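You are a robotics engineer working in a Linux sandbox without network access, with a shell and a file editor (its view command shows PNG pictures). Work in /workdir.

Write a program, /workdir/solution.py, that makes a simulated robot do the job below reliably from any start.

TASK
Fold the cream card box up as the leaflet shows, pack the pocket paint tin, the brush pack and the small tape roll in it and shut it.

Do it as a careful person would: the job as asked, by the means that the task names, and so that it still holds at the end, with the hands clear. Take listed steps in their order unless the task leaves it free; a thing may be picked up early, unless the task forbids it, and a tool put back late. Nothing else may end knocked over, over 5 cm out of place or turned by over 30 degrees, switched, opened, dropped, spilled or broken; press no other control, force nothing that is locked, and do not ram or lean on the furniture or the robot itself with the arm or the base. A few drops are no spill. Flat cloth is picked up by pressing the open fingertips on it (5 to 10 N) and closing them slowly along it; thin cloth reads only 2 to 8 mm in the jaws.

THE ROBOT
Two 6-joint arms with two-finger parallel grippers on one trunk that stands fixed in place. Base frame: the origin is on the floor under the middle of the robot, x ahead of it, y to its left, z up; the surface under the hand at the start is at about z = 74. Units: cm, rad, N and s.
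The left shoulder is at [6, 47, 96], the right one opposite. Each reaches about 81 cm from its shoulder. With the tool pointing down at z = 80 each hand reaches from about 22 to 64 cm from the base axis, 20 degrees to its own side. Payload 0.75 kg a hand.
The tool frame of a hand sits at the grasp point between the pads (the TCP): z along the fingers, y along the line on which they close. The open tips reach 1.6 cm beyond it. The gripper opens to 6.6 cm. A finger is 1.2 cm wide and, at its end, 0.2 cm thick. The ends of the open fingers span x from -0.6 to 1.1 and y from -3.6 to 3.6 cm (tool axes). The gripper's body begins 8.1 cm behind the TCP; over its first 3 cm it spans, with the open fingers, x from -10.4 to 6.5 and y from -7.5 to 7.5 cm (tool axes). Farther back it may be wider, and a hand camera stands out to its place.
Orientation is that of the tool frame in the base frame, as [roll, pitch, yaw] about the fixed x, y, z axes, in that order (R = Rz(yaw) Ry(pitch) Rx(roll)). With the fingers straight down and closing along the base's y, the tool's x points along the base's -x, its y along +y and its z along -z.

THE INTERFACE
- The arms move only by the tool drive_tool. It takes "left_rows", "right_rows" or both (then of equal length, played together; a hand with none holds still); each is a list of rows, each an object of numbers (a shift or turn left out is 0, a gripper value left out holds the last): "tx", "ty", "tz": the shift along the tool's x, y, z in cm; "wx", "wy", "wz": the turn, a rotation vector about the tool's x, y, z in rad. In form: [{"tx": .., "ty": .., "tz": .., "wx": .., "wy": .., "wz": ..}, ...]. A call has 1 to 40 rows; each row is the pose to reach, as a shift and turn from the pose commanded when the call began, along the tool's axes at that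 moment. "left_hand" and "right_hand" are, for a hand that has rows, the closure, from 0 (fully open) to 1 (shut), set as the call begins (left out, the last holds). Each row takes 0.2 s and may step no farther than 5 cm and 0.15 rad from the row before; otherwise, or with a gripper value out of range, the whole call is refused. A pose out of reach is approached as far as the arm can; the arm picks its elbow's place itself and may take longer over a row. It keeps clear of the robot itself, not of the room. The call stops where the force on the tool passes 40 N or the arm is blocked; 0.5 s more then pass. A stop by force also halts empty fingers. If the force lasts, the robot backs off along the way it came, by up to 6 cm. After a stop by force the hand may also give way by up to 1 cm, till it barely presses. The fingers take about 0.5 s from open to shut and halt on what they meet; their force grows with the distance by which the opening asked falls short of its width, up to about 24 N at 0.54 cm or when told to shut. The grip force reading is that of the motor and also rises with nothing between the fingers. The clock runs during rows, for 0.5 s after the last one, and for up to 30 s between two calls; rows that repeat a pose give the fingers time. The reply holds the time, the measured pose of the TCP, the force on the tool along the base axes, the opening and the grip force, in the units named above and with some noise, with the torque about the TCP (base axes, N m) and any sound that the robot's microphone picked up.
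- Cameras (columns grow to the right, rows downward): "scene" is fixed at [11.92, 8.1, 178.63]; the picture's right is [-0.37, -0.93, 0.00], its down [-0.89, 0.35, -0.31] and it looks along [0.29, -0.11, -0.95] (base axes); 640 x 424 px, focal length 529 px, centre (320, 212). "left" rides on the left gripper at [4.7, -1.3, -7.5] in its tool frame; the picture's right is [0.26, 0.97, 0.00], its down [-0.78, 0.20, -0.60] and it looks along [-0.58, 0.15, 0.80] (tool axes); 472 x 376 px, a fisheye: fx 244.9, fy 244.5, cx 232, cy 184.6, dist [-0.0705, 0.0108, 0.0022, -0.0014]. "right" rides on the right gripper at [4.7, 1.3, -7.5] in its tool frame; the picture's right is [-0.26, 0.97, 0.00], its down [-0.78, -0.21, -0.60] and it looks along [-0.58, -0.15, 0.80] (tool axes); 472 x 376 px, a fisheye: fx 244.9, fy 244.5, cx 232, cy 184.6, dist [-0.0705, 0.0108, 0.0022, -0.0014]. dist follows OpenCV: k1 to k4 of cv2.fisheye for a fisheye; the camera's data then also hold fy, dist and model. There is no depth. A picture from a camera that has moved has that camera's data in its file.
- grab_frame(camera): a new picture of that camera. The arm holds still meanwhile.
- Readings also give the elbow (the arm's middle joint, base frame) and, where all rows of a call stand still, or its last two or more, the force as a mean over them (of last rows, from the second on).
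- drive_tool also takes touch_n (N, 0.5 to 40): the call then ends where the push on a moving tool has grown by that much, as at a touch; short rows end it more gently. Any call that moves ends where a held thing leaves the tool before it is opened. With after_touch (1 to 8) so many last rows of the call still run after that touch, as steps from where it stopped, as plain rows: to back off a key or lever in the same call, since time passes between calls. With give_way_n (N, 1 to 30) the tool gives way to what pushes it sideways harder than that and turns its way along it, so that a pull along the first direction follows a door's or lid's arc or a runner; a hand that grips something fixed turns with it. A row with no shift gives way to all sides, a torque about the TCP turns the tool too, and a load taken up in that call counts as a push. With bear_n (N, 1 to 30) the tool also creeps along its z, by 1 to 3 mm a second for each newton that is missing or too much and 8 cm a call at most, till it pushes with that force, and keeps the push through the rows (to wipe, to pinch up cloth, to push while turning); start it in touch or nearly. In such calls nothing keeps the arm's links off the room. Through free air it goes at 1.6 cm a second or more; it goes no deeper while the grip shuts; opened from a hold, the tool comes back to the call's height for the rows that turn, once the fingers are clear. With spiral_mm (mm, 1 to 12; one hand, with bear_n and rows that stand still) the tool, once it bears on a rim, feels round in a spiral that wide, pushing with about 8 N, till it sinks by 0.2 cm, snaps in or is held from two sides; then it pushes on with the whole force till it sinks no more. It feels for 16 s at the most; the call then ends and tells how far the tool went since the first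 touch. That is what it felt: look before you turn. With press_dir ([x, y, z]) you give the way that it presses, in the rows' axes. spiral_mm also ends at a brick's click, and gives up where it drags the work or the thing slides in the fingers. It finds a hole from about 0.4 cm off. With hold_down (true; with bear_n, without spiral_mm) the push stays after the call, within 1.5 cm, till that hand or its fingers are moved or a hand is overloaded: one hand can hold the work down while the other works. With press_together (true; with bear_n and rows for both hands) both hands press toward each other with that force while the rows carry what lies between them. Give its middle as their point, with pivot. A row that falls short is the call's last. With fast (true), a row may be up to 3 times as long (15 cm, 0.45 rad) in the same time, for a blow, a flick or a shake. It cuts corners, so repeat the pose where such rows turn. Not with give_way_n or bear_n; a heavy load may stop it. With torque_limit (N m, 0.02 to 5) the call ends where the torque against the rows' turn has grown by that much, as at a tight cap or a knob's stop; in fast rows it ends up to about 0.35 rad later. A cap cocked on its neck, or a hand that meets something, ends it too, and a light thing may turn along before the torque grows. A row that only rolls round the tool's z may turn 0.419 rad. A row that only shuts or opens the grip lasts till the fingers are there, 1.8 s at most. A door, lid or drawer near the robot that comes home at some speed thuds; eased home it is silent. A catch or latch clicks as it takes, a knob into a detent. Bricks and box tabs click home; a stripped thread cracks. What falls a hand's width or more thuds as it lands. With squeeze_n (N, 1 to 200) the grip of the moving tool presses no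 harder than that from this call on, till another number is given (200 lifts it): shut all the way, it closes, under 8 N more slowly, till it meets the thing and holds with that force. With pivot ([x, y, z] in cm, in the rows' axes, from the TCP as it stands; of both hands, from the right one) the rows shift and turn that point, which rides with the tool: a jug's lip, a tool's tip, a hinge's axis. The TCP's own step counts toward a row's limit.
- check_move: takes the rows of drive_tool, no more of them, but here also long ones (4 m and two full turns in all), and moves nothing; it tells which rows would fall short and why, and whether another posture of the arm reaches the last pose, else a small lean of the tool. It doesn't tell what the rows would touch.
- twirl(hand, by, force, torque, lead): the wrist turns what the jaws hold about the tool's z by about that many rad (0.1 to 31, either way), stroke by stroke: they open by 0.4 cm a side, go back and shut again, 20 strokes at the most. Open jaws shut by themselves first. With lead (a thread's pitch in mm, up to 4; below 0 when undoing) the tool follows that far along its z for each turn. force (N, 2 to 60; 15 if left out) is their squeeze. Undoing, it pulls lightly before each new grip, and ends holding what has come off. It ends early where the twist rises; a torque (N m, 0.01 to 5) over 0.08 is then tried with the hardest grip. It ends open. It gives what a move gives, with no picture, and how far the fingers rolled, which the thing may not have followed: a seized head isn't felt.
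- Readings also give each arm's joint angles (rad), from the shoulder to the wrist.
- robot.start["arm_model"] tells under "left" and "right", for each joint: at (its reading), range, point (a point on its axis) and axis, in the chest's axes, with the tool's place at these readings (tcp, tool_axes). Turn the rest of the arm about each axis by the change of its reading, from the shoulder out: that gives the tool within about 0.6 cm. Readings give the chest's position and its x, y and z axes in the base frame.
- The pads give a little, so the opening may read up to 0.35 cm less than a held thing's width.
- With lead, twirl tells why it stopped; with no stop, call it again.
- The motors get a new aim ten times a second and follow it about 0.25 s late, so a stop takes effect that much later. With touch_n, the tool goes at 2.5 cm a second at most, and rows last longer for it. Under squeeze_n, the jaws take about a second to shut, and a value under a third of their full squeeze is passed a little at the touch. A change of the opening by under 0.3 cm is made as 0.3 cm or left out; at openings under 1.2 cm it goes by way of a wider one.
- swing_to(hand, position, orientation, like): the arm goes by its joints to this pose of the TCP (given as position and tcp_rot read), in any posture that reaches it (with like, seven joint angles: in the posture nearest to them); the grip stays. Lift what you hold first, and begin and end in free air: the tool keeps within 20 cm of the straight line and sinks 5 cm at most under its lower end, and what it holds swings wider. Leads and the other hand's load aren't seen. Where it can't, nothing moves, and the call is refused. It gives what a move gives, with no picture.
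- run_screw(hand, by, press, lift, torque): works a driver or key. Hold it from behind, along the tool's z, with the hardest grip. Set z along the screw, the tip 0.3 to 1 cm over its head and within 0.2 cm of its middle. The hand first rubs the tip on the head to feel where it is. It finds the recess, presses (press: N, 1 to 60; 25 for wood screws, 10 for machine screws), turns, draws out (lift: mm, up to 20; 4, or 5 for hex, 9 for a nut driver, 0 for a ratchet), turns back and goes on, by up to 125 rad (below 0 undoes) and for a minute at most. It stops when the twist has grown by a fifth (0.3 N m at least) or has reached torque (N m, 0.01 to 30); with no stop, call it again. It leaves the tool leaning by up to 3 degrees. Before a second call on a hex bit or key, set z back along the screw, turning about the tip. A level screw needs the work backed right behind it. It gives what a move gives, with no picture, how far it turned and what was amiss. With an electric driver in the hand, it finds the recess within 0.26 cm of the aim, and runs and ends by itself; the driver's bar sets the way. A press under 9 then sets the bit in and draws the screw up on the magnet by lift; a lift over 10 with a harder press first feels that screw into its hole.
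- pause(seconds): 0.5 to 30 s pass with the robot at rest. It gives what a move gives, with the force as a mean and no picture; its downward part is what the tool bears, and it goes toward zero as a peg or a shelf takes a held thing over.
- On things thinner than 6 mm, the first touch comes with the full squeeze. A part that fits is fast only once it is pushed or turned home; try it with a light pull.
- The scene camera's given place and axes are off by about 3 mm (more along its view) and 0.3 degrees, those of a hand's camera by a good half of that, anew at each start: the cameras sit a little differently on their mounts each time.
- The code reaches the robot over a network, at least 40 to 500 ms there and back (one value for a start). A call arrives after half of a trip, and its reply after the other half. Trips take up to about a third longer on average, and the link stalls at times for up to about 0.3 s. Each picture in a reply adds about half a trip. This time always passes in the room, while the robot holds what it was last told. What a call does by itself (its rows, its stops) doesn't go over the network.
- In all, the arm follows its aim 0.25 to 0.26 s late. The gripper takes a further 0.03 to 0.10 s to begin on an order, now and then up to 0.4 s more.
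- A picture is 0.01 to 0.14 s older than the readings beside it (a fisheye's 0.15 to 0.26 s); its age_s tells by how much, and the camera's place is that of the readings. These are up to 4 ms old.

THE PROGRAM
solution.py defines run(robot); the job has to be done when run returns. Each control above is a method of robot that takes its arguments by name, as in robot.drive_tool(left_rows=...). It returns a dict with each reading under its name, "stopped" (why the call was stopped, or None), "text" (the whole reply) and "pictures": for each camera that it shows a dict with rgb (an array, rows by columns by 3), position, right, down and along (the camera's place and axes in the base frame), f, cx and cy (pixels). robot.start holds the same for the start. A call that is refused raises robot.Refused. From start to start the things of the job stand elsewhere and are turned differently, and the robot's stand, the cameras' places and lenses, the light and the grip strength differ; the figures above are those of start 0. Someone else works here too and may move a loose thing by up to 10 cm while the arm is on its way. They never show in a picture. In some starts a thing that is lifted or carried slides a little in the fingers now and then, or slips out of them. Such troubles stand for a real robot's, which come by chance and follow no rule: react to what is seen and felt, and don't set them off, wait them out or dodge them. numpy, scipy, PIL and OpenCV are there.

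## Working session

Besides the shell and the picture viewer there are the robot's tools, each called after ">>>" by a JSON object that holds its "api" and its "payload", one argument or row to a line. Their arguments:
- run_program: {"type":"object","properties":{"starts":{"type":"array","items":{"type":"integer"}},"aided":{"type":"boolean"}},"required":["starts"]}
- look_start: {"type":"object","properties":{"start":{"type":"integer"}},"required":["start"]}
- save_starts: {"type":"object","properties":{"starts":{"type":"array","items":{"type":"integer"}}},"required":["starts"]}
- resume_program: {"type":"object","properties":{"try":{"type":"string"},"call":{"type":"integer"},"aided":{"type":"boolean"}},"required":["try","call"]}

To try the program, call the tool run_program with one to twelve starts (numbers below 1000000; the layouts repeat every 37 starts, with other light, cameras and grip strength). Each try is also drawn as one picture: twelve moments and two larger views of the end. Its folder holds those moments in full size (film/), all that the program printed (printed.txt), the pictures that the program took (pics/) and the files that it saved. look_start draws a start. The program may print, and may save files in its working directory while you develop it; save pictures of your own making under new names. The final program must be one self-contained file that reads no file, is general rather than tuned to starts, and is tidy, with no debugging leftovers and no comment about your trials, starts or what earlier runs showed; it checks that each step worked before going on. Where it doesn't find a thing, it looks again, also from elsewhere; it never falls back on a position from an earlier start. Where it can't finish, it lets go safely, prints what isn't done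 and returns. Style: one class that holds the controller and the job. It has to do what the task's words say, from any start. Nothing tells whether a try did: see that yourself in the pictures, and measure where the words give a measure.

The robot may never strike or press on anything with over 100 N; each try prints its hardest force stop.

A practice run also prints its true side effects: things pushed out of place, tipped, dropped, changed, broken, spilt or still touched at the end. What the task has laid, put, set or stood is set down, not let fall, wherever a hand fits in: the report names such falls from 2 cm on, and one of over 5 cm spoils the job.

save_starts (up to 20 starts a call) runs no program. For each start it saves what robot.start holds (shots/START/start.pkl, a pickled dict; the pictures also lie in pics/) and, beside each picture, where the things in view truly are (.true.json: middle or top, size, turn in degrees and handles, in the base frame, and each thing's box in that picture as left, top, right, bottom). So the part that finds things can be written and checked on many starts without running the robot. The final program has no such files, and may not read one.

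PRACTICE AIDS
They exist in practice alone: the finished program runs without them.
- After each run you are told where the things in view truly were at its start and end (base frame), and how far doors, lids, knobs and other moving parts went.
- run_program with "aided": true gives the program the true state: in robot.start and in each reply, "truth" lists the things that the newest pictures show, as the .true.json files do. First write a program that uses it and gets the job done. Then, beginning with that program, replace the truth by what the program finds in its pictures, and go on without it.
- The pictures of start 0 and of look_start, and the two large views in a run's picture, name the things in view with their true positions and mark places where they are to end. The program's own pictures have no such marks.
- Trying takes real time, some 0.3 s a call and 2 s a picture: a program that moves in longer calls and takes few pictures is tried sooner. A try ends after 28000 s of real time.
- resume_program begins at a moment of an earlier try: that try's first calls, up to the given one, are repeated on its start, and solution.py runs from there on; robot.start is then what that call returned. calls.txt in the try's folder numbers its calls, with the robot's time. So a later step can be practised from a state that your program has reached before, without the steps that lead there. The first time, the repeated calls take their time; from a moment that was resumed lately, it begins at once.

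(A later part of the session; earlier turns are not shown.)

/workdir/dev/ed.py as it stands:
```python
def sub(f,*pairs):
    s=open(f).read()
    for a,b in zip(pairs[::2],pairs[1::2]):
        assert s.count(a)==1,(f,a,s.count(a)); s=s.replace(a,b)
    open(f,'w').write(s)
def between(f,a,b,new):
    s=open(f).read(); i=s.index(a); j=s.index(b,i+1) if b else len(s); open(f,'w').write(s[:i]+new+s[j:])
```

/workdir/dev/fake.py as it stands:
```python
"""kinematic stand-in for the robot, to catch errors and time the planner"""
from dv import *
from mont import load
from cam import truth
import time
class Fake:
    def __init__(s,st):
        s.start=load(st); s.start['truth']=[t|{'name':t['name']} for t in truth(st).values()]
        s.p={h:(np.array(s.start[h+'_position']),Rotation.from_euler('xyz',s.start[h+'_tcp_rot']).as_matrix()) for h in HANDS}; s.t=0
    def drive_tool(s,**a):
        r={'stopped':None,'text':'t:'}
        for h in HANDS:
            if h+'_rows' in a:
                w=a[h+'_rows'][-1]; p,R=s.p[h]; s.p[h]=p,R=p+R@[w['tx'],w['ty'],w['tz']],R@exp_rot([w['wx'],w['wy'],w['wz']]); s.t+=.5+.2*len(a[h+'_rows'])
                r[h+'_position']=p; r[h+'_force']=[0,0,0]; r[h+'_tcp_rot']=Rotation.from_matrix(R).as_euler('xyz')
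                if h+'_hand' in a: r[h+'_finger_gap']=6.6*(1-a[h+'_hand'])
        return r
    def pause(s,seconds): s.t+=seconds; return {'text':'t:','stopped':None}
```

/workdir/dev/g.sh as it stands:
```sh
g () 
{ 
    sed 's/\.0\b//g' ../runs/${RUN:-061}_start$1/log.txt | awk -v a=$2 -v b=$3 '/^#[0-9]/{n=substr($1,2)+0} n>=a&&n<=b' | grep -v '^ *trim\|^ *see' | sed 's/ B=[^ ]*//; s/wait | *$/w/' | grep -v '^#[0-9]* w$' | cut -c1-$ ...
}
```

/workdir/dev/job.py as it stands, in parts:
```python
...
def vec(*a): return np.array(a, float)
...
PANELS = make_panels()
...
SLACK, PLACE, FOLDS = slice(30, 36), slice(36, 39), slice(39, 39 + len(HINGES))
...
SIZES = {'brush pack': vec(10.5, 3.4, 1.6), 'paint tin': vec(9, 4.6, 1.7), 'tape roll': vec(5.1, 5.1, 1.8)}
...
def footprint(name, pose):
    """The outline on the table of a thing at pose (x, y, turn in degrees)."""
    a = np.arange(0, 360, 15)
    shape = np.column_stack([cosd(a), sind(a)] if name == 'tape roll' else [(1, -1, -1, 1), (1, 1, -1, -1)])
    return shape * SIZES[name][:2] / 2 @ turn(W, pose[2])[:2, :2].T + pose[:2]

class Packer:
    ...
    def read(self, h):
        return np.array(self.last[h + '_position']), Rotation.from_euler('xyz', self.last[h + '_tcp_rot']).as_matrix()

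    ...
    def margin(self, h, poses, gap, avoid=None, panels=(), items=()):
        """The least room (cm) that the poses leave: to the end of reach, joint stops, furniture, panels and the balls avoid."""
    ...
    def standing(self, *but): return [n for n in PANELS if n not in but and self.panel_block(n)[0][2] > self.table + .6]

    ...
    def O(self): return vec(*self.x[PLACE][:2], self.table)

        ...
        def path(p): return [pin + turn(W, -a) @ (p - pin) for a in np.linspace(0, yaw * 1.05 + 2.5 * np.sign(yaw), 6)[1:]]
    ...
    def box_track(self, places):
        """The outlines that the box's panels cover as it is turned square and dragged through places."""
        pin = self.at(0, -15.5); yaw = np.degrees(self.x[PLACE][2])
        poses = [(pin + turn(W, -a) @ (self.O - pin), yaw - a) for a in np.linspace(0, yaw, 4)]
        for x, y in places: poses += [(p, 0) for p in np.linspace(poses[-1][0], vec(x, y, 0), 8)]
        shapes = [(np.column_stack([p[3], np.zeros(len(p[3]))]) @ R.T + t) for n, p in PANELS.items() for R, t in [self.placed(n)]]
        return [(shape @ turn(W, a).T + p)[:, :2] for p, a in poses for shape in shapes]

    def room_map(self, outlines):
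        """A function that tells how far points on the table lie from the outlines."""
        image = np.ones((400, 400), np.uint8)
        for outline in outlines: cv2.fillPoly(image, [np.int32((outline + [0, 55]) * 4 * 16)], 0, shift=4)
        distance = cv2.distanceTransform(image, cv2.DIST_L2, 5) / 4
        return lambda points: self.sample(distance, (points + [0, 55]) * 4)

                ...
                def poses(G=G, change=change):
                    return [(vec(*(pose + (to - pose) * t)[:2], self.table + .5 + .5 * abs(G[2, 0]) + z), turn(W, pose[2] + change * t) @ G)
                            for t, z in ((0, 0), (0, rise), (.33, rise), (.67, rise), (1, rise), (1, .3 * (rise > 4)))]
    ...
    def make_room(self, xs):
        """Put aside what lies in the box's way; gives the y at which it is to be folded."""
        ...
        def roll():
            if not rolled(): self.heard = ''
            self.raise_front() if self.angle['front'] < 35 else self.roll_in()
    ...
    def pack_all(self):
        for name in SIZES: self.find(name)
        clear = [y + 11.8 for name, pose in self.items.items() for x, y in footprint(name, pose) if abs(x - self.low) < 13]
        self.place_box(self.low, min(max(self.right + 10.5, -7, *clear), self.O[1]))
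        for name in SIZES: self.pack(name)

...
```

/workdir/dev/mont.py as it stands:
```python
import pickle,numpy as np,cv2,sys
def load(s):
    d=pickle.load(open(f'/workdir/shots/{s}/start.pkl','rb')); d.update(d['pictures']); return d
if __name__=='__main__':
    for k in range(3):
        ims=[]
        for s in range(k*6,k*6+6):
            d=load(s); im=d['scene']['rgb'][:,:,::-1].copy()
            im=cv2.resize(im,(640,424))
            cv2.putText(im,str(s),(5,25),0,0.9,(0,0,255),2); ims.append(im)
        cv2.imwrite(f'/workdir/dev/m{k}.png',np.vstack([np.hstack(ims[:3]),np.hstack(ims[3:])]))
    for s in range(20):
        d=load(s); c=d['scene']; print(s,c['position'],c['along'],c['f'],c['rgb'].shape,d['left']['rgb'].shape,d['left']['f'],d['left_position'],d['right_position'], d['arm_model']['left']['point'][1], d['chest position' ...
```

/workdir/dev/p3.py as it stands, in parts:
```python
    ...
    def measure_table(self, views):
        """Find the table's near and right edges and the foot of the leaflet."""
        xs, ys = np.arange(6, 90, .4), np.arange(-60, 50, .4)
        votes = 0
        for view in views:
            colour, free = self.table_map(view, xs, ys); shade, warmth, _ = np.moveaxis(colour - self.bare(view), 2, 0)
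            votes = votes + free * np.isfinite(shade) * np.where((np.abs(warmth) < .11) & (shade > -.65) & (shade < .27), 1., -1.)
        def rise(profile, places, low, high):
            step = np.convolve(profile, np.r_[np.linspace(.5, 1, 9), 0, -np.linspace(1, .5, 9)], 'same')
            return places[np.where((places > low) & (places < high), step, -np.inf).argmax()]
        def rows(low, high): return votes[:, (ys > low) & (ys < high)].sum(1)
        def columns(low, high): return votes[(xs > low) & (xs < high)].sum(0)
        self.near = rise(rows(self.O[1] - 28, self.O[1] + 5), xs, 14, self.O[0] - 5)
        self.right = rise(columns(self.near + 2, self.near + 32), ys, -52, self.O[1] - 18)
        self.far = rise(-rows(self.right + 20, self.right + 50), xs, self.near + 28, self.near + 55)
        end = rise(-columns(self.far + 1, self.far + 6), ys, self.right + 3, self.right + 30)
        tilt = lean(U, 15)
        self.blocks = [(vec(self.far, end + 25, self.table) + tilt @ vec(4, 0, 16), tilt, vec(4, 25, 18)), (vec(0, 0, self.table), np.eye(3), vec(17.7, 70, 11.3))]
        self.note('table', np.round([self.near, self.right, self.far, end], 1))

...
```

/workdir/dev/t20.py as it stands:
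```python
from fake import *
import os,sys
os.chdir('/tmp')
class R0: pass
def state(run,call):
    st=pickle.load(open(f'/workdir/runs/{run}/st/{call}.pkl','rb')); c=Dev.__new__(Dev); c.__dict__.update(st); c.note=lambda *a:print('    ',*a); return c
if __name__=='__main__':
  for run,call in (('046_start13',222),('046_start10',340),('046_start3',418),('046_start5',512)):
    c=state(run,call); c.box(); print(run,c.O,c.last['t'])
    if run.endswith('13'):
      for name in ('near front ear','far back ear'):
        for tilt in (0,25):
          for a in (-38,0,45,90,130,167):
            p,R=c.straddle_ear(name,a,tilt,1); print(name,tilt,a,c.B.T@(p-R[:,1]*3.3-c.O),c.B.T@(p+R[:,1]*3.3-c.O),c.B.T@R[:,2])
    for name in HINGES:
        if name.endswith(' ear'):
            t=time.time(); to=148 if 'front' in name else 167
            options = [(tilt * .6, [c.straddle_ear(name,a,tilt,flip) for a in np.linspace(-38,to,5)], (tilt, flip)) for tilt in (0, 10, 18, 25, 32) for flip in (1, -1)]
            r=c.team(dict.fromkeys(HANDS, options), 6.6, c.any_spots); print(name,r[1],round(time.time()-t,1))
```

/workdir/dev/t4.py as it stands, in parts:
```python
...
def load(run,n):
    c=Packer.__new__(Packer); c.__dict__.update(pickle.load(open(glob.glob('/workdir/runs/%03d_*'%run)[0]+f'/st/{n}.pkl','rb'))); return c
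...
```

View /tmp/a.png

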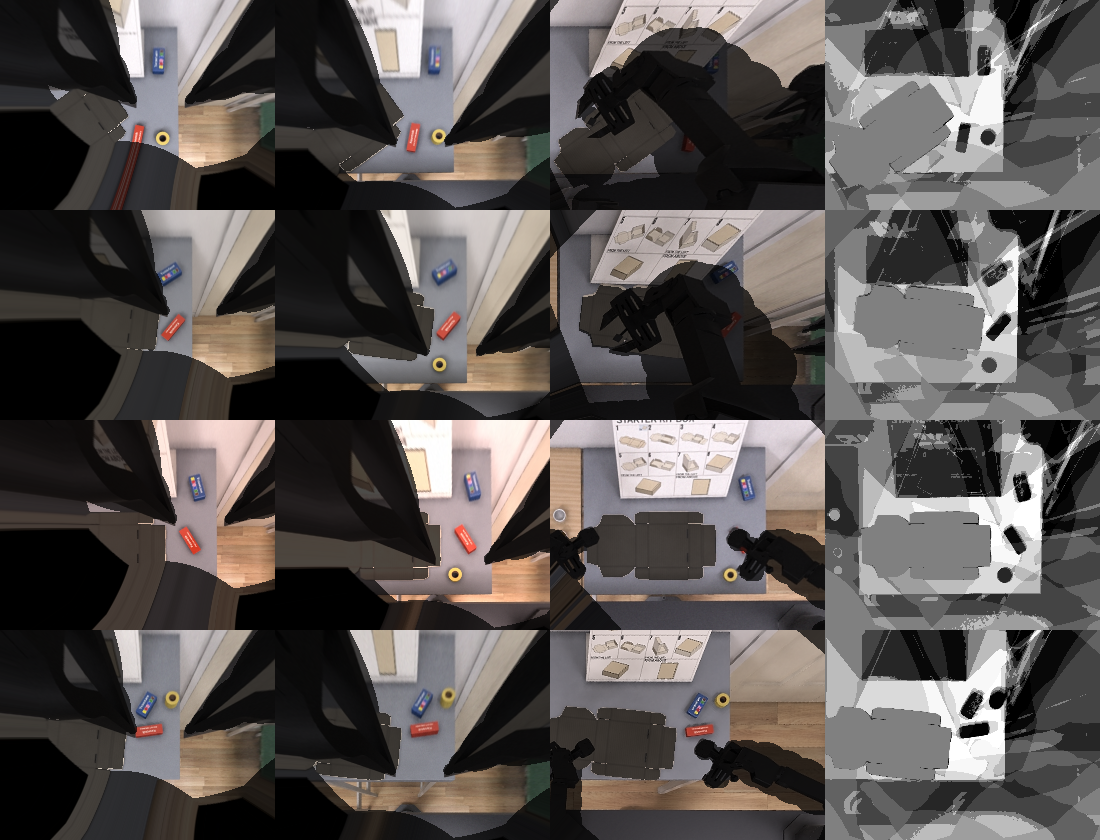

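```bash
cd /workdir/dev; python3 - <<'E'
from ed import sub
sub('p3.py',"        votes = 0\n","        votes = paper = 0\n",
"""            votes = votes + free * np.isfinite(shade) * np.where((np.abs(warmth) < .11) & (shade > -.65) & (shade < .27), 1., -1.)
""","""            votes = votes + free * np.isfinite(shade) * np.where((np.abs(warmth) < .11) & (shade > -.65) & (shade < .27), 1., -1.)
            paper = paper + free * np.isfinite(shade) * np.where((np.abs(warmth) < .35) & (shade > .22), 1., -1.)
""",
"end = rise(-columns(self.far + 1, self.far + 6), ys, self.right + 3, self.right + 30)","end = rise(paper[(xs > self.far + .5) & (xs < self.far + 6)].sum(0), ys, self.right + 7, self.right + 30)")
E
./mk; python3 t47.py 073 066 061 | cut -c1-12,38-
```

```text
061_start0 [[ 20.4 -27.6  60.  -11.2] true end -10.1 err -1.1 far -9.2 
061_start1 [[ 20.8 -27.2  59.6  -4.4] true end -4.7 err 0.3 far -9.0 
061_start10  [ 29.6 -22.4  69.6  -7.2] true end -6.5 err -0.7 far -9.3 
061_start12  [ 20.4 -37.6  60.8 -24. ] true end -23.2 err -0.8 far -9.0 
061_start13  [ 20.4 -36.8  59.2 -20.8] true end -20.8 err 0.0 far -9.4 
061_start16  [ 20.8 -31.6  60.  -15.2] true end -15.1 err -0.1 far -8.9 
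061_start2 [[ 21.2 -26.8  61.2  -7.2] true end -7.3 err 0.1 far -8.7 
061_start4 [[ 20.8 -27.2  59.6  -7.6] true end -8.1 err 0.5 far -9.1 
061_start5 [[ 25.6 -22.   64.8  -6. ] true end -6.5 err 0.5 far -9.1 
061_start6 [[ 25.6 -27.2  66.  -12. ] true end -11.5 err -0.5 far -8.6 
061_start7 [[ 21.2 -17.2  61.2  -2.4] true end -1.4 err -1.0 far -8.4 
061_start8 [[ 20.8 -26.8  60.4 -13.2] true end -13.1 err -0.1 far -8.7 
066_start11  [ 21.2 -26.8  61.6  -4.4] true end -4.8 err 0.4 far -8.1 
066_start14  [ 21.2 -27.2  60.4 -12.4] true end -11.5 err -0.9 far -8.5 
066_start15  [ 25.6 -21.6  66.4  -3.2] true end -3.3 err 0.1 far -8.2 
066_start17  [ 21.2 -27.2  59.6 -11.6] true end -10.7 err -0.9 far -9.0 
066_start18  [ 24.8 -32.   64.8 -17.6] true end -18.6 err 1.0 far -9.1 
066_start19  [ 30.4 -32.   70.  -15.6] true end -16.1 err 0.5 far -8.5 
066_start3 [[ 20.8 -21.6  59.6  -8. ] true end -8.4 err 0.4 far -8.6 
066_start43  [ 25.2 -27.2  65.6 -11.6] true end -11.5 err -0.1 far -9.0 
066_start49  [ 20.4 -37.6  60.8 -24. ] true end -23.2 err -0.8 far -9.0 
066_start9 [[ 24.8 -22.   63.2  -5.2] true end -5.6 err 0.4 far -9.3 
073_start3 [[ 20.8 -21.6  59.6  -8. ] true end -8.4 err 0.4 far -8.6 
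073_start37  [ 20.  -27.2  60.  -11.2] true end -10.1 err -1.1 far -9.2 
073_start39  [ 21.2 -26.8  60.8  -7.2] true end -7.3 err 0.1 far -9.1 
073_start41  [ 20.8 -27.2  60.   -7.2] true end -8.1 err 0.9 far -8.7 
073_start42  [ 25.2 -22.   64.8  -6.4] true end -6.5 err 0.1 far -9.1 
073_start44  [ 20.8 -17.2  60.8  -2. ] true end -1.4 err -0.6 far -8.8 
073_start45  [ 20.8 -27.2  60.  -13.6] true end -13.1 err -0.5 far -9.1 
073_start47  [ 29.6 -22.4  69.6  -7.2] true end -6.5 err -0.7 far -9.3 
073_start50  [ 20.4 -36.8  58.8 -21.2] true end -20.8 err -0.4 far -9.8 
073_start53  [ 21.2 -32.   60.  -15.2] true end -15.1 err -0.1 far -8.9 
073_start55  [ 25.2 -32.   64.8 -18.4] true end -18.6 err 0.2 far -9.1 
073_start56  [ 30.  -32.   69.6 -15.6] true end -16.1 err 0.5 far -8.9 
```

```bash
cd /workdir/dev; cat t38.py; cat dv.py | head -120; cat driver.py
```

```text
"""dry run of the stages from a saved state, with perfect outcomes"""
from t20 import *
import job
class Refused(Exception): pass
class F2(Fake):
    Refused=Refused
    def __init__(s,c): s.p={h:c.aim[h] for h in HANDS}; s.t=0
class D(Packer):
    def note(s,*a):
        if a[0] in('#####','==','BACK OFF','relocate','team','best','ridge','travel','grasp'): print('  ',*a)
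    def view(s,name,picture=None): return {'agreed':np.full(len(PANELS),9),'name':name}
    def take_in(s,*a): return True
    def spot(s,v,name): return s.items[name].copy()
    def gap(s,h):
        g=s.last[h+'_finger_gap']; f=sys._getframe(1).f_code.co_name
        if f in('roll_in','lead_box') and g<.1: s.heard='click'; return .9
        if f=='carry' and g<.1: return SIZES[sys._getframe(1).f_locals['name']][1]-.1
        return g
    def gauge(s,h): pass
D.shut=False
c=state(sys.argv[1],int(sys.argv[2])); c.box(); d=D.__new__(D); d.__dict__.update(c.__dict__); del d.note; d.robot=F2(d)
t=time.time(); d.work(*[getattr(d,n) for n in sys.argv[3:]]); print(d.robot.t,time.time()-t,d.O,d.angle)
"""development wrapper: truth, log, resume"""
import os,pickle,json,glob
from job import *
import job
np.set_printoptions(precision=2,suppress=True,linewidth=220)
NAMES={'left side':'near','right side':'far','front wall':'front','wall top':'rim','inner wall':'inner','back wall':'back','lid':'lid','lid flap':'flap',
 'left front ear':'near front ear','left back ear':'near back ear','right front ear':'far front ear','right back ear':'far back ear','left lid wing':'near wing','right lid wing':'far wing'}
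SH={'near':'N','far':'F','front':'fr','rim':'rim','inner':'in','back':'bk','lid':'lid','flap':'flap','near front ear':'nf','near back ear':'nb','far front ear':'ff','far back ear':'fb','near wing':'nw','far wing':'fw'}
TN={'paint tin':'pocket paint tin','brush pack':'brush pack','tape roll':'small tape roll'}
ALL='begin get_bearings fold_walls fold_ears fold_front pack_all fold_lid shut_lid'
class Dev(Packer):
    digits=None; keep=True
    def __init__(s,robot,resume=None):
        s.f=open('log.txt','w'); os.makedirs('st',exist_ok=True); s.quiet=False
        if resume:
            for run,call in resume:
                d='/workdir/runs/'+run
                if abs(pickle.load(open(f'{d}/st/{call}.pkl','rb'))['last']['t']-robot.start['t'])<3: break
            else: raise SystemExit('no state')
            resume=run,call; print(resume)
            s.__dict__.update(pickle.load(open(f'{d}/st/{resume[1]}.pkl','rb'))); s.robot=robot; s.last.update(robot.start)
            for k,v in dict(items={},packed=[],load=None,heard='',astray=set(),norm={},dice=np.random.default_rng(0),mishaps=0,firm=False,shut=False,watcher=None).items(): s.__dict__.setdefault(k,v)
        else:
            s.n=0; s.true={}; s.shown={}; super().__init__(robot)
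        s.tag=''; s.take()
    def note(s,*a): print('   ',*[x for x in a],file=s.f,flush=True)
    def take(s):
        for t in s.last.get('truth',[]):
            n=t['name'].replace('cream card box ',''); s.true[NAMES.get(n,n)]=t
    def box(s):
        b=s.true['cream card box']; s.x[PLACE]=*b['centre'][:2],np.radians(b['yaw'])
        for i,n in enumerate(HINGES):
            if n in s.true: s.x[FOLDS.start+i]=np.radians(s.true[n]['now'])
    def state(s,full=False):
        if full: s.shown={}
        now={SH[n]:round(t['now'],s.digits) for n,t in s.true.items() if n in SH}
        b=s.true.get('cream card box')
        if b: now['B']=f"{b['centre'][0]},{b['centre'][1]},{b['centre'][2]-74.1:.1f}/{b['yaw']:.0f}/{b['tilt']}"
        out=' '.join(f'{k}={v}' for k,v in now.items() if s.shown.get(k,0)!=v); s.shown=now; return out
    def save(s):
        pickle.dump({k:v for k,v in s.__dict__.items() if k not in('robot','f','last')}|{'last':{k:v for k,v in s.last.items() if k!='pictures'}},open(f'st/{s.n}.pkl','wb'))
    def call(s,name,**a):
        r=super().call(name,**a); s.n+=1; s.take()
        m=f'#{s.n} {s.tag}'; s.tag=''
        for h in HANDS:
            if h+'_rows' in a:
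                p,R=s.tip(h); B=s.B; O=s.O; f=lambda x:','.join('%.1f'%y for y in x)
                m+=f" {h[0]} {f(B.T@(p-O))} e{f(B.T@(p-s.goal[h][0]))} F{','.join('%.0f'%y for y in B.T@r[h+'_force'])} g{s.gap(h):.1f}"
        if name=='grab_frame':
            c=r['pictures'][a['camera']]; m+=' pic '+a['camera']
            cv2.imwrite(f"p{s.n:03d}{a['camera'][0]}.png",c['rgb'][:,:,::-1] if a['camera']=='scene' else c['rgb'][::-1,::-1,::-1])
        extra=[l[:130] for l in r['text'].split('\n') if not l.startswith(('t:','stops so','left_','right_','chest','left joints','right joints','taken'))]
        st=s.state()
        if not s.quiet or st or extra: print(m,'|',st,*extra,file=s.f,flush=True)
        s.save(); return r
    def move(s,*a,**k):
        r=super().move(*a,**k); s.save(); return r
    def pic(s,cam): return s.call('grab_frame',camera=cam)['pictures'][cam]
    def wait(s,t): s.tag='wait'; s.call('pause',seconds=t)
    def compare(s,kind,names):
        """vision against truth; gross errors are logged and put right"""
        if 'cream card box' not in s.true: return
        x=s.x.copy(); s.box(); t=s.x.copy(); s.x=x; d=x-t; d[38]=(d[38]+np.pi)%(2*np.pi)-np.pi; e=dict(zip(HINGES,np.degrees(d[FOLDS]))); T=dict(zip(HINGES,np.degrees(t[FOLDS])))
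        e['inner']+=e['rim']; e['rim']=0
        bad=[n for n in HINGES if abs(e[n])>13]; off=np.hypot(*d[PLACE][:2])>1.3 or abs(d[38])>.06
        s.note('vis',kind,np.round(d[PLACE]*[1,1,57.3],1),*[f'{SH[n]}={T[n]:.0f}{e[n]:+.0f}' for n in HINGES if n in names or abs(e[n])>5],'WRONG' if bad or off else '')
        if s.rescue:
            if off: s.x[PLACE]=t[PLACE]
            for n in bad+['rim']*('inner' in bad): s.bend(**{n:T[n]})
    rescue=True
    def look(s,h,*n):
        s.names=('look',)+n; super().look(h,*n); s.compare('look',n)
    def vantage(s,*a):
        s.names=s.asked; return super().vantage(*a)
    def survey(s,*n):
        s.tag='SURVEY'; s.asked=n
        try: super().survey(*n)
        except RuntimeError:
            s.note('vis LOST WRONG')
            if not s.rescue: raise
        s.compare('survey',n); s.note('STATE',s.state(True))
    def spot(s,v,name):
        p=super().spot(v,name); t=s.true.get(TN[name])
        if p is not None and t: s.note('spot',name,v['name'],np.round(p,1),'err',np.round(p[:2]-t['centre'][:2],1),round((p[2]-t['yaw']+90)%180-90) if name[0]!='t' else '', 'tilt',t['tilt']) if np.hypot(*(p[:2]-t['centre'][:2]))>.3 or t['tilt']>2 else 0
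        return p
    def go_on(s,steps):
        def stage(n):
            def f():
                s.note('at',s.n); s.save()
                try: getattr(s,n)()
                except RuntimeError as e: s.note('FAILED',e); s.back_off(e); s.finish(e,[f]); raise SystemError
            f.__name__=n; return f
        with suppress(SystemError): s.work(*map(stage,steps.split()))
        print(s.state(True))
    def view(s,name,picture=None):
        v=super().view(name,picture)
        if picture is None and s.keep: pickle.dump(({k:x for k,x in v.items() if k not in('shade','warmth','red','brown','gloom')}|{'names':s.__dict__.pop('names',None)},s.x,s.P,s.true),open(f'v{s.n:03d}{name[0]}.pkl','wb'))
        return v
    def begin(s):
        s.quiet=True; super().begin(); s.quiet=False; s.compare('begin',())
        for h in HANDS: s.note(np.degrees(s.x[JOINTS[h]]),s.x[SEAT[h]][:3],s.bias[h]*1e3)
import sys; sys.path.insert(0,'/workdir/dev')
from dv import *
def run(robot):
    c=Dev(robot); c.digits=0; c.rescue=False
    c.go_on(ALL)
```

```bash
cd /workdir/dev; RUN=073; . ./g.sh; grep -n "room\|grasp\|BACK\|#####" ../runs/073_start47/log.txt | head -50 | cut -c1-200
```

```text
1:    ##### begin
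38:    ##### get_bearings
66:    ##### fold_walls
68:    room 6 [('paint tin', array([ 52.6, -19.4,   0. ])), ('brush pack', array([ 41.1, -19.9,   0. ]))]
69:    grasp paint tin 107 [-0.54 -0.1  -0.83] 32
96:    room 6 [('paint tin', array([ 52.6, -19.4,   0. ])), ('brush pack', array([ 41.1, -19.9,   0. ]))]
97:    grasp paint tin 159 [ 0.54  0.1  -0.83] 33
103:    BACK OFF the paint tin is not under the hand
112:    room 6 [('paint tin', array([ 52.6, -19.4,   0. ])), ('brush pack', array([ 41.1, -19.9,   0. ]))]
113:    grasp paint tin 166 [-0.54 -0.1  -0.83] 32
135:    room 6 [('paint tin', array([ 52.6, -19.4,   0. ])), ('brush pack', array([ 41.1, -19.9,   0. ]))]
136:    grasp paint tin 148 [ 0.54  0.1  -0.83] 32
142:    BACK OFF the paint tin is not under the hand
151:    room 6 [('paint tin', array([ 52.6, -19.4,   0. ])), ('brush pack', array([ 41.1, -19.9,   0. ]))]
152:    grasp paint tin 148 [-0.54 -0.1  -0.83] 32
174:    room 6 [('paint tin', array([ 52.6, -19.4,   0. ])), ('brush pack', array([ 41.1, -19.9,   0. ]))]
175:    grasp paint tin 180 [ 0.54  0.1  -0.83] 32
181:    BACK OFF the paint tin is not under the hand
190:    room 6 [('paint tin', array([ 52.6, -19.4,   0. ])), ('brush pack', array([ 41.1, -19.9,   0. ]))]
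191:    grasp paint tin 184 [-0.54 -0.1  -0.83] 32
197:    BACK OFF the paint tin is not under the hand
206:    room 6 [('paint tin', array([ 52.6, -19.4,   0. ])), ('brush pack', array([ 41.1, -19.9,   0. ]))]
207:    grasp paint tin 189 [ 0.54  0.1  -0.83] 33
213:    BACK OFF the paint tin is not under the hand
222:    room 6 [('paint tin', array([ 52.6, -19.4,   0. ])), ('brush pack', array([ 41.1, -19.9,   0. ]))]
223:    grasp paint tin 182 [-0.54 -0.1  -0.83] 32
229:    BACK OFF the paint tin is not under the hand
238:    FAILED making room for the box
239:    BACK OFF making room for the box
```

```bash
cd /workdir/dev; cat t20.py | head -60; cat > t49.py <<'E'
import glob,pickle,sys
from dv import *
seen={}
for d in sorted(glob.glob('../runs/06[16]_start*')+glob.glob('../runs/073_start*')):
    k=int(d.split('start')[1])%37
    L=open(d+'/log.txt').read().split('\n'); n=0
    for i,l in enumerate(L):
        if l.startswith('#') and l[1].isdigit(): n=int(l[1:].split()[0])
        if '##### fold_walls' in l: break
    else: continue
    t=pickle.load(open(f'{d}/st/{n}.pkl','rb')); seen[k]=(d[8:],n,t)
for k in sorted(seen):
    d,n,t=seen[k]; o=vec(t['near'],t['right'],0)
    print(k,d,n,'tbl %.0f %.0f'%(t['near'],t['right']),'box',np.round(t['x'][PLACE]*[1,1,57.3]-o),*[f"{m[:2]} {np.round(t['items'][m]-o)}" for m in SIZES])
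pickle.dump({k:v[:2] for k,v in seen.items()},open('layouts.pkl','wb'))
E
python3 t49.py
```

```text
from fake import *
import os,sys
os.chdir('/tmp')
class R0: pass
def state(run,call):
    st=pickle.load(open(f'/workdir/runs/{run}/st/{call}.pkl','rb')); c=Dev.__new__(Dev); c.__dict__.update(st); c.note=lambda *a:print('    ',*a); return c
if __name__=='__main__':
  for run,call in (('046_start13',222),('046_start10',340),('046_start3',418),('046_start5',512)):
    c=state(run,call); c.box(); print(run,c.O,c.last['t'])
    if run.endswith('13'):
      for name in ('near front ear','far back ear'):
        for tilt in (0,25):
          for a in (-38,0,45,90,130,167):
            p,R=c.straddle_ear(name,a,tilt,1); print(name,tilt,a,c.B.T@(p-R[:,1]*3.3-c.O),c.B.T@(p+R[:,1]*3.3-c.O),c.B.T@R[:,2])
    for name in HINGES:
        if name.endswith(' ear'):
            t=time.time(); to=148 if 'front' in name else 167
            options = [(tilt * .6, [c.straddle_ear(name,a,tilt,flip) for a in np.linspace(-38,to,5)], (tilt, flip)) for tilt in (0, 10, 18, 25, 32) for flip in (1, -1)]
            r=c.team(dict.fromkeys(HANDS, options), 6.6, c.any_spots); print(name,r[1],round(time.time()-t,1))
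0 073_start37 81 tbl 20 -27 box [ 16.  34. -17.] br [ 18.   6. -49.] pa [38.  9. 77.] ta [8. 8. 0.]
1 061_start1 81 tbl 21 -27 box [16. 40.  7.] br [28.  7. 43.] pa [14.  6. 72.] ta [29. 17.  0.]
2 073_start39 82 tbl 21 -27 box [17. 39. 18.] br [19. 10. 59.] pa [32. 13. 56.] ta [7. 9. 0.]
3 073_start3 92 tbl 21 -22 box [18. 40. 36.] br [ 13.  16. 168.] pa [ 44.   8. 178.] ta [14.  7.  0.]
4 073_start41 90 tbl 21 -27 box [23. 33. -7.] br [ 22.   8. 141.] pa [ 42.   9. 122.] ta [ 7. 11.  0.]
5 073_start42 86 tbl 25 -22 box [20. 36. 25.] br [ 10.  13. 197.] pa [ 27.  12. 113.] ta [6. 5. 0.]
6 066_start43 82 tbl 25 -27 box [ 20.  34. -18.] br [ 24.   7. -47.] pa [35.  9.  4.] ta [11. 10.  0.]
7 073_start44 81 tbl 21 -17 box [ 21.  42. -16.] br [13. 18. 23.] pa [32.  9. 91.] ta [17.  8.  0.]
8 073_start45 82 tbl 21 -27 box [18. 33. 32.] br [ 5.  8. 92.] pa [28. 11. 49.] ta [14.  7.  0.]
9 066_start9 81 tbl 25 -22 box [21. 37. -4.] br [22.  9. 87.] pa [31.  9. 57.] ta [9. 8. 0.]
10 073_start47 81 tbl 30 -22 box [15. 41. -6.] br [19. 13. 97.] pa [ 29.  14. 148.] ta [31.  4.  0.]
11 066_start11 82 tbl 21 -27 box [24. 38.  8.] br [ 20.  12. 128.] pa [ 36.  13. -47.] ta [10.  6.  0.]
12 066_start49 82 tbl 20 -38 box [18. 32. 17.] br [34.  7. 88.] pa [ 20.   7. 143.] ta [8. 9. 0.]
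13 073_start50 83 tbl 20 -37 box [19. 39.  0.] br [21. 11. 33.] pa [41.  8. 16.] ta [ 7. 15.  0.]
14 066_start14 82 tbl 21 -27 box [17. 38. -8.] br [29. 13. 89.] pa [16. 12. 59.] ta [36.  8.  0.]
15 066_start15 83 tbl 26 -22 box [18. 46. -6.] br [ 31.  19. 112.] pa [12. 14. 93.] ta [6. 4. 0.]
16 073_start53 81 tbl 21 -32 box [14. 41. 13.] br [22. 13. 75.] pa [31. 10. 89.] ta [10. 15.  0.]
17 066_start17 81 tbl 21 -27 box [19. 41.  3.] br [24.  8. 65.] pa [ 36.   7. 168.] ta [14. 12.  0.]
18 073_start55 83 tbl 25 -32 box [16. 35.  8.] br [ 33.  12. 101.] pa [42.  6. 72.] ta [14. 10.  0.]
19 073_start56 81 tbl 30 -32 box [15. 40. -7.] br [ 11.   7. 158.] pa [26.  8. 23.] ta [17. 16.  0.]
```

```bash
cd /workdir/dev; cat fake.py; grep -n "##### pack_all" -A3 ../runs/073_start37/log.txt; grep -n "STATE" ../runs/073_start37/log.txt | sed -n '12,22p' | cut -c1-220; grep -c . ../runs/073_start37/log.txt; grep -h "grasp\|room" ../runs/073_start*/log.txt | grep -v "^#" | cut -c1-110 | head -90
```

```text
"""kinematic stand-in for the robot, to catch errors and time the planner"""
from dv import *
from mont import load
from cam import truth
import time
class Fake:
    def __init__(s,st):
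        s.start=load(st); s.start['truth']=[t|{'name':t['name']} for t in truth(st).values()]
        s.p={h:(np.array(s.start[h+'_position']),Rotation.from_euler('xyz',s.start[h+'_tcp_rot']).as_matrix()) for h in HANDS}; s.t=0
    def drive_tool(s,**a):
        r={'stopped':None,'text':'t:'}
        for h in HANDS:
            if h+'_rows' in a:
                w=a[h+'_rows'][-1]; p,R=s.p[h]; s.p[h]=p,R=p+R@[w['tx'],w['ty'],w['tz']],R@exp_rot([w['wx'],w['wy'],w['wz']]); s.t+=.5+.2*len(a[h+'_rows'])
                r[h+'_position']=p; r[h+'_force']=[0,0,0]; r[h+'_tcp_rot']=Rotation.from_matrix(R).as_euler('xyz')
                if h+'_hand' in a: r[h+'_finger_gap']=6.6*(1-a[h+'_hand'])
        return r
    def pause(s,seconds): s.t+=seconds; return {'text':'t:','stopped':None}
732:    ##### pack_all
733-    at 565
734-#566  l -5.9,33.0,17.5 e-0.1,-0.1,0.5 F7,-4,1 g6.6 | 
735-#567  r -6.5,-26.2,12.1 e-0.1,0.0,0.1 F-1,0,3 g6.6 | 
503:    STATE N=76.0 nb=95.0 ff=85.0 F=75.0 nf=85.0 fb=94.0 B=36.8,3.5,0.1/-2/0
526:    STATE N=76.0 nb=94.0 ff=85.0 F=75.0 nf=85.0 fb=94.0 B=37.9,3.7,0.1/-2/0
595:    STATE N=76.0 nb=94.0 ff=85.0 in=38.0 fr=50.0 F=75.0 nf=86.0 rim=1.0 fb=94.0 B=37.9,3.7,0.1/0/0
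623:    STATE N=92.0 nb=94.0 ff=85.0 in=38.0 fr=50.0 F=75.0 nf=89.0 rim=1.0 fb=94.0 B=37.8,3.8,0.1/0/0
652:    STATE N=92.0 nb=94.0 ff=88.0 in=38.0 fr=47.0 F=92.0 nf=88.0 rim=1.0 fb=94.0 B=37.3,3.8,0.1/2/0
731:    STATE N=92.0 nb=94.0 ff=90.0 in=87.0 fr=89.0 F=92.0 nf=90.0 rim=92.0 fb=94.0 B=37.0,4.9,0.1/1/0
769:    STATE N=92.0 nb=94.0 ff=90.0 in=89.0 fr=89.0 F=92.0 nf=90.0 rim=90.0 fb=94.0 B=38.2,-4.1,0.1/1/0
794:    STATE N=92.0 nb=94.0 ff=90.0 in=89.0 fr=89.0 F=92.0 nf=90.0 rim=90.0 fb=94.0 B=38.2,-4.1,0.1/1/0
827:    STATE N=92.0 nb=94.0 ff=90.0 in=89.0 fr=89.0 F=92.0 nf=90.0 rim=90.0 fb=94.0 B=38.2,-3.8,0.0/1/0
858:    STATE N=92.0 nb=94.0 ff=90.0 in=89.0 fr=89.0 F=92.0 nf=90.0 rim=90.0 fb=94.0 B=38.2,-3.8,0.0/1/0
887:    STATE N=92.0 nb=94.0 ff=90.0 in=89.0 fr=89.0 F=92.0 nf=90.0 rim=90.0 fb=94.0 B=38.2,-3.8,0.0/1/0
1252
    room 5 [('brush pack', array([ 45.8, -17.6,   0. ])), ('tape roll', array([ 26.3, -18.1,   0. ]))]
    grasp brush pack 0 [ 0.  0. -1.] 12
    room 5 [('tape roll', array([ 26.3, -18.1,   0. ]))]
    grasp tape roll 0 [ 0.  0. -1.] 0
    room 5 []
    grasp brush pack 0 [ 0.  0. -1.] 1
    grasp paint tin 263 [-0.39  0.1  -0.92] -87
    grasp paint tin 260 [-0.39  0.1  -0.92] -87
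    grasp paint tin 265 [-0.21 -0.1  -0.97] -87
    grasp paint tin 254 [ 0.39 -0.1  -0.92] -86
    grasp paint tin 254 [-0.39  0.1  -0.92] -86
    grasp paint tin 255 [-0.39  0.1  -0.92] -86
    room 4 [('brush pack', array([ 38. , -21.7,   0. ]))]
    grasp brush pack 1 [ 0.  0. -1.] 49
    room 4 []
    grasp brush pack 0 [ 0.  0. -1.] 0
    grasp brush pack 16 [ 0.   -0.1  -0.99] 1
    grasp paint tin 11 [ 0.21  0.   -0.98] 13
    grasp tape roll 0 [ 0.  0. -1.] 0
    room 6 [('brush pack', array([ 40.2, -19.8,   0. ]))]
    grasp brush pack 1 [ 0.  0. -1.] -59
    room 6 []
    grasp brush pack 0 [ 0.  0. -1.] 0
    grasp paint tin 3 [ 0.  0. -1.] 35
    grasp tape roll 0 [ 0.  0. -1.] 0
    room 7 []
    grasp brush pack 1 [ 0.  0. -1.] 41
    grasp paint tin 266 [ 0.21 -0.1  -0.97] -32
    grasp paint tin 263 [ 0.21 -0.1  -0.97] -32
    grasp paint tin 267 [ 0.21 -0.1  -0.97] -32
    grasp paint tin 267 [ 0.21 -0.1  -0.97] -31
    grasp paint tin 268 [ 0.21 -0.1  -0.97] -32
    grasp paint tin 265 [ 0.21 -0.1  -0.97] -32
    room 7 [('brush pack', array([ 40.2, -19. ,   0. ])), ('paint tin', array([ 56.7, -13.5,   0. ]))]
    grasp brush pack 0 [ 0.  0. -1.] -17
    room 7 [('paint tin', array([ 56.7, -13.5,   0. ]))]
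    grasp paint tin 10 [ 0.21  0.   -0.98] -113
    room 7 [('paint tin', array([ 50.7, -16. ,   0. ]))]
    grasp paint tin 1 [ 0.  0. -1.] 72
    room 7 []
    grasp brush pack 0 [ 0.  0. -1.] 0
    grasp brush pack 0 [ 0.  0. -1.] -1
    grasp paint tin 7 [ 0.  0. -1.] 90
    grasp tape roll 0 [ 0.  0. -1.] 0
    room 10 [('brush pack', array([ 26.8, -13.7,   0. ])), ('tape roll', array([ 42.8, -13.7,   0. ])), ('pain
    grasp brush pack 0 [ 0.  0. -1.] -23
    room 10 [('tape roll', array([ 42.8, -13.7,   0. ])), ('paint tin', array([ 55.3, -11.2,   0. ]))]
    grasp tape roll 0 [ 0.  0. -1.] 0
    room 10 [('paint tin', array([ 55.3, -11.2,   0. ]))]
    grasp paint tin 7 [ 0.21  0.   -0.98] -92
    room 10 []
    grasp brush pack 14 [-0.21 -0.1  -0.97] 1
    grasp paint tin 10 [ 0.21  0.   -0.98] 89
    grasp tape roll 5 [ 0.21  0.   -0.98] 0
    room 6 [('paint tin', array([ 49.3, -17.7,   0. ]))]
    grasp paint tin 1 [ 0.  0. -1.] -49
    room 6 []
    grasp brush pack 2 [ 0.  0. -1.] 89
    grasp paint tin 4 [ 0.  0. -1.] 89
    grasp tape roll 0 [ 0.  0. -1.] 0
    room 6 [('paint tin', array([ 52.6, -19.4,   0. ])), ('brush pack', array([ 41.1, -19.9,   0. ]))]
    grasp paint tin 107 [-0.54 -0.1  -0.83] 32
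    room 6 [('paint tin', array([ 52.6, -19.4,   0. ])), ('brush pack', array([ 41.1, -19.9,   0. ]))]
    grasp paint tin 159 [ 0.54  0.1  -0.83] 33
    room 6 [('paint tin', array([ 52.6, -19.4,   0. ])), ('brush pack', array([ 41.1, -19.9,   0. ]))]
    grasp paint tin 166 [-0.54 -0.1  -0.83] 32
    room 6 [('paint tin', array([ 52.6, -19.4,   0. ])), ('brush pack', array([ 41.1, -19.9,   0. ]))]
    grasp paint tin 148 [ 0.54  0.1  -0.83] 32
    room 6 [('paint tin', array([ 52.6, -19.4,   0. ])), ('brush pack', array([ 41.1, -19.9,   0. ]))]
    grasp paint tin 148 [-0.54 -0.1  -0.83] 32
    room 6 [('paint tin', array([ 52.6, -19.4,   0. ])), ('brush pack', array([ 41.1, -19.9,   0. ]))]
    grasp paint tin 180 [ 0.54  0.1  -0.83] 32
    room 6 [('paint tin', array([ 52.6, -19.4,   0. ])), ('brush pack', array([ 41.1, -19.9,   0. ]))]
    grasp paint tin 184 [-0.54 -0.1  -0.83] 32
    room 6 [('paint tin', array([ 52.6, -19.4,   0. ])), ('brush pack', array([ 41.1, -19.9,   0. ]))]
    grasp paint tin 189 [ 0.54  0.1  -0.83] 33
    room 6 [('paint tin', array([ 52.6, -19.4,   0. ])), ('brush pack', array([ 41.1, -19.9,   0. ]))]
    grasp paint tin 182 [-0.54 -0.1  -0.83] 32
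    FAILED making room for the box
    BACK OFF making room for the box
    room 0.6999999999999176 []
    grasp brush pack 1 [ 0.  0. -1.] -33
    grasp paint tin 173 [ 0.54  0.1  -0.83] 75
    grasp paint tin 22 [ 0.39 -0.1  -0.92] -105
    grasp tape roll 0 [ 0.  0. -1.] 0
    room 7 []
    grasp brush pack 1 [ 0.  0. -1.] -75
    grasp paint tin 4 [ 0.  0. -1.] 2
    grasp tape roll 0 [ 0.  0. -1.] 0
    room 3 []
```

```bash
cd /workdir/dev; cat > t50.py <<'E'
"""item handling on random layouts, with perfect outcomes"""
from t20 import *
import job,copy
np.seterr(all='ignore')
LAY=pickle.load(open('/workdir/dev/layouts.pkl','rb'))
DONE=state('073_start37',565)
class D(Packer):
    def note(s,*a):
        if a[0] in('grasp',): s.log.append(f'{a[1][:2]}{a[2]}')
        if a[0] in('BACK OFF',): s.log.append(str(a[1]))
    def view(s,name,picture=None): return {'agreed':np.full(len(PANELS),9),'name':name}
    def take_in(s,*a): return True
    def survey(s,*a): pass
    def find(s,n): pass
    def spot(s,v,name): return s.items[name].copy()
    def wait(s,t): pass
    def move(s,h,poses,*a,**k): s.goal[h]=poses[-1]
    def travel(s,h,p,R,**k): s.goal[h]=p,R
    def tip(s,h): return s.goal[h]
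    def gap(s,h):
        f=sys._getframe(1)
        return SIZES[f.f_locals['name']][1]-.1 if f.f_code.co_name=='carry' else 6.6
    def slide(s,h,path,force):
        f=sys._getframe(1).f_locals; n=f['name']; d=path[-1]-s.goal[h][0]
        m=s.margin(h,[s.goal[h],(path[-1],s.goal[h][1])],0,panels=s.standing())
        s.log.append(f'slide {n[:2]} {d[0]:.0f},{d[1]:.0f} m{m:.1f}'); s.slid=n,s.items[n]+d*[1,1,0]
        if m<-1: raise KeyError('slide out of reach')
    def fetch(s,*a,**k):
        s.slid=None; super().fetch(*a,**k)
        if s.slid: s.items[s.slid[0]]=s.slid[1]; s.slid=None
    def place_box(s,x,y,slack=1.1):
        s.place=x,y
        if np.hypot(x-s.O[0],y-s.O[1])<slack and abs(s.x[38])<.1: return
        room=s.room_map(s.box_track([(x,y)]))
        for n,p in s.items.items():
            o=footprint(n,p)
            if n not in s.packed and room(np.linspace(o,np.roll(o,1,0),6)).min()<.3: s.log.append('BUMP '+n[:2])
        s.x[PLACE]=x,y,0
def layout(seed):
    r=np.random.default_rng(seed); k=r.choice(list(LAY)); c=state(*LAY[k]); d=D.__new__(D); d.__dict__.update(c.__dict__); del d.note; d.log=[]
    d.robot=type('R',(),{'Refused':ZeroDivisionError})
    vs=d.blocks[0]; 
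    if vs[0][1]-25<d.right+9: d.blocks[0]=(vs[0]+V*(d.right+15+25-vs[0][1]),*vs[1:])
    if seed<0: return d
    d.items={}
    box=d.box_track([])[:len(PANELS)]; end=d.blocks[0][0][1]-25
    leaf=np.array([[d.far,end],[d.far+20,end],[d.far+20,end+50],[d.far,end+50]])
    for n,xs in (('paint tin',(10,44)),('brush pack',(5,35)),('tape roll',(5,37))):
        room=d.room_map(box+[leaf]+[footprint(m,p) for m,p in d.items.items()])
        while 1:
            p=vec(d.near+r.uniform(*xs),d.right+r.uniform(4,19),r.uniform(0,180)*(n!='tape roll')); o=footprint(n,p)
            if room(np.linspace(o,np.roll(o,1,0),6)).min()>1.8 and room(p[None,:2])[0]>1 and (o>[d.near+1,d.right+1]).all() and np.hypot(p[0]-6,p[1]+47)<68: break
        d.items[n]=p
    return d
def play(d):
    y=d.make_room((d.low,d.out,d.home)); d.log.append(f'| y{y:.0f} |')
    for x in (d.low,d.out): d.place_box(x,y)
    d.x[FOLDS]=DONE.x[FOLDS]; d.x[PLACE]=d.low,y,0; d.firm=True; d.place=d.low,y
    d.pack_all()
def one(seed):
    d=layout(seed); t=time.time(); first={n[:2]:np.round(p) for n,p in d.items.items()}
    try: play(d); ok='ok'
    except Exception as e:
        ok='FAIL '+repr(e)
        if not isinstance(e,(RuntimeError,KeyError)): raise
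    return seed,ok,f'tbl {d.near:.0f},{d.right:.0f} '+' '.join(d.log)+f' {time.time()-t:.0f}s',first
if __name__=='__main__':
    from multiprocessing import Pool
    seeds=range(*map(int,sys.argv[1].split(':'))) if ':' in sys.argv[1] else list(map(int,sys.argv[1:]))
    n=0
    for s,ok,log,first in Pool(2).imap(one,seeds):
        n+=ok=='ok'
        if ok!='ok' or 'BUMP' in log or ':' not in sys.argv[1] or log.count('slide')>2: print(s,ok[:50],log[:260],flush=True)
    print(n,'of',len(seeds))
E
export OMP_NUM_THREADS=1 OPENBLAS_NUM_THREADS=1; time python3 t50.py 0:60
```

```text
60 of 60
real	1m8.824s
user	2m0.776s
sys	0m13.181s
```

```bash
cd /workdir/dev; export OMP_NUM_THREADS=1 OPENBLAS_NUM_THREADS=1; python3 t50.py 1 2 3 4 5 6; time python3 t50.py 60:360
```

```text
1 ok tbl 25,-27 br1 | y3 | br0 pa21 ta0 1s
2 ok tbl 25,-32 | y3 | br1 pa4 ta0 0s
3 ok tbl 25,-32 | y3 | br1 pa5 ta0 0s
4 ok tbl 26,-22 pa9 br1 ta0 | y6 | br0 pa9 ta0 5s
5 ok tbl 21,-27 pa1 | y6 | br2 pa5 ta0 1s
6 ok tbl 25,-22 pa1 br1 | y7 | br0 pa5 ta5 3s
6 of 6
172 FAIL RuntimeError('packing the brush pack') tbl 21,-27 pa3 br58 slide br 2,-1 m2.1 br155 slide br 1,-1 m2.0 | y6 | br207 slide br -4,4 m2.0 br110 slide br 1,-1 m2.3 br133 slide br -2,1 m2.1 br71 slide br 2,-1 m2.3 br133 slide br -2,1 m2.1 br71 slide br 2,-1 m2.3 6s
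216 FAIL RuntimeError('packing the paint tin') tbl 25,-22 ta0 | y6 | br0 pa74 slide pa 2,-3 m2.1 pa114 slide pa -1,2 m1.9 pa124 slide pa 1,-2 m1.9 pa136 slide pa -1,2 m1.9 pa124 slide pa 1,-2 m1.9 pa136 slide pa -1,2 m1.9 4s
262 FAIL RuntimeError('packing the paint tin') tbl 26,-22 pa216 slide pa 2,-1 m1.6 pa279 slide pa 5,-9 m1.8 ta5 br0 | y4 | br0 pa133 slide pa -7,7 m1.2 pa125 slide pa 1,-1 m1.9 pa121 slide pa -2,1 m1.9 pa83 slide pa 2,-1 m1.9 pa121 slide pa -2,1 m1.9 pa83 slide pa 2,-1 m1.9 9s
272 FAIL RuntimeError('packing the brush pack') tbl 30,-22 pa10 | y8 | br333 slide br -6,6 m1.5 br301 slide br 0,2 m0.8 br398 slide br -1,-2 m0.9 br276 slide br 1,2 m0.8 br398 slide br -1,-2 m0.9 br276 slide br 1,2 m0.8 4s
332 ok tbl 25,-22 br0 ta0 | y3 | br0 pa250 slide pa -6,6 m1.8 pa71 slide pa -1,2 m2.1 pa124 slide pa 0,-2 m2.1 pa42 ta0 3s
296 of 300
real	5m32.573s
user	9m44.583s
sys	1m6.857s
```

```bash
cd /workdir/dev; cat > t51.py <<'E'
from t50 import *
ims=[]
def draw(d,t):
    im=np.full((300,300,3),255,np.uint8); f=lambda P:np.int32(np.column_stack([(25-P[:,1])*5,(78-P[:,0])*5]))
    cv2.polylines(im,[f(np.array([[d.near,40],[d.near,d.right],[80,d.right]]))],False,(0,0,0)); e=d.blocks[0][0][1]-25
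    cv2.polylines(im,[f(np.array([[d.far,40],[d.far,e],[80,e]]))],False,(128,128,128))
    for o in d.box_track([])[:len(PANELS)]: cv2.polylines(im,[f(o)],True,(0,160,160))
    for n,p in d.items.items(): cv2.polylines(im,[f(footprint(n,p))],True,{'p':(255,0,0),'b':(0,0,255),'t':(0,160,0)}[n[0]],2)
    cv2.circle(im,tuple(f(np.array([[6,-47.]]))[0]),61*5,(200,200,200)); cv2.putText(im,t,(5,15),0,.5,(0,0,0)); return im
for s in map(int,sys.argv[1:]):
    d=layout(s); a=draw(d,str(s))
    try: play(d)
    except Exception as e: print(s,e)
    ims.append(np.vstack([a,draw(d,'end')]))
cv2.imwrite('/tmp/a.png',np.hstack(ims))
E
export OMP_NUM_THREADS=1 OPENBLAS_NUM_THREADS=1; python3 t51.py 172 216 262 272
```

```text
172 packing the brush pack
216 packing the paint tin
262 packing the paint tin
272 packing the brush pack
```

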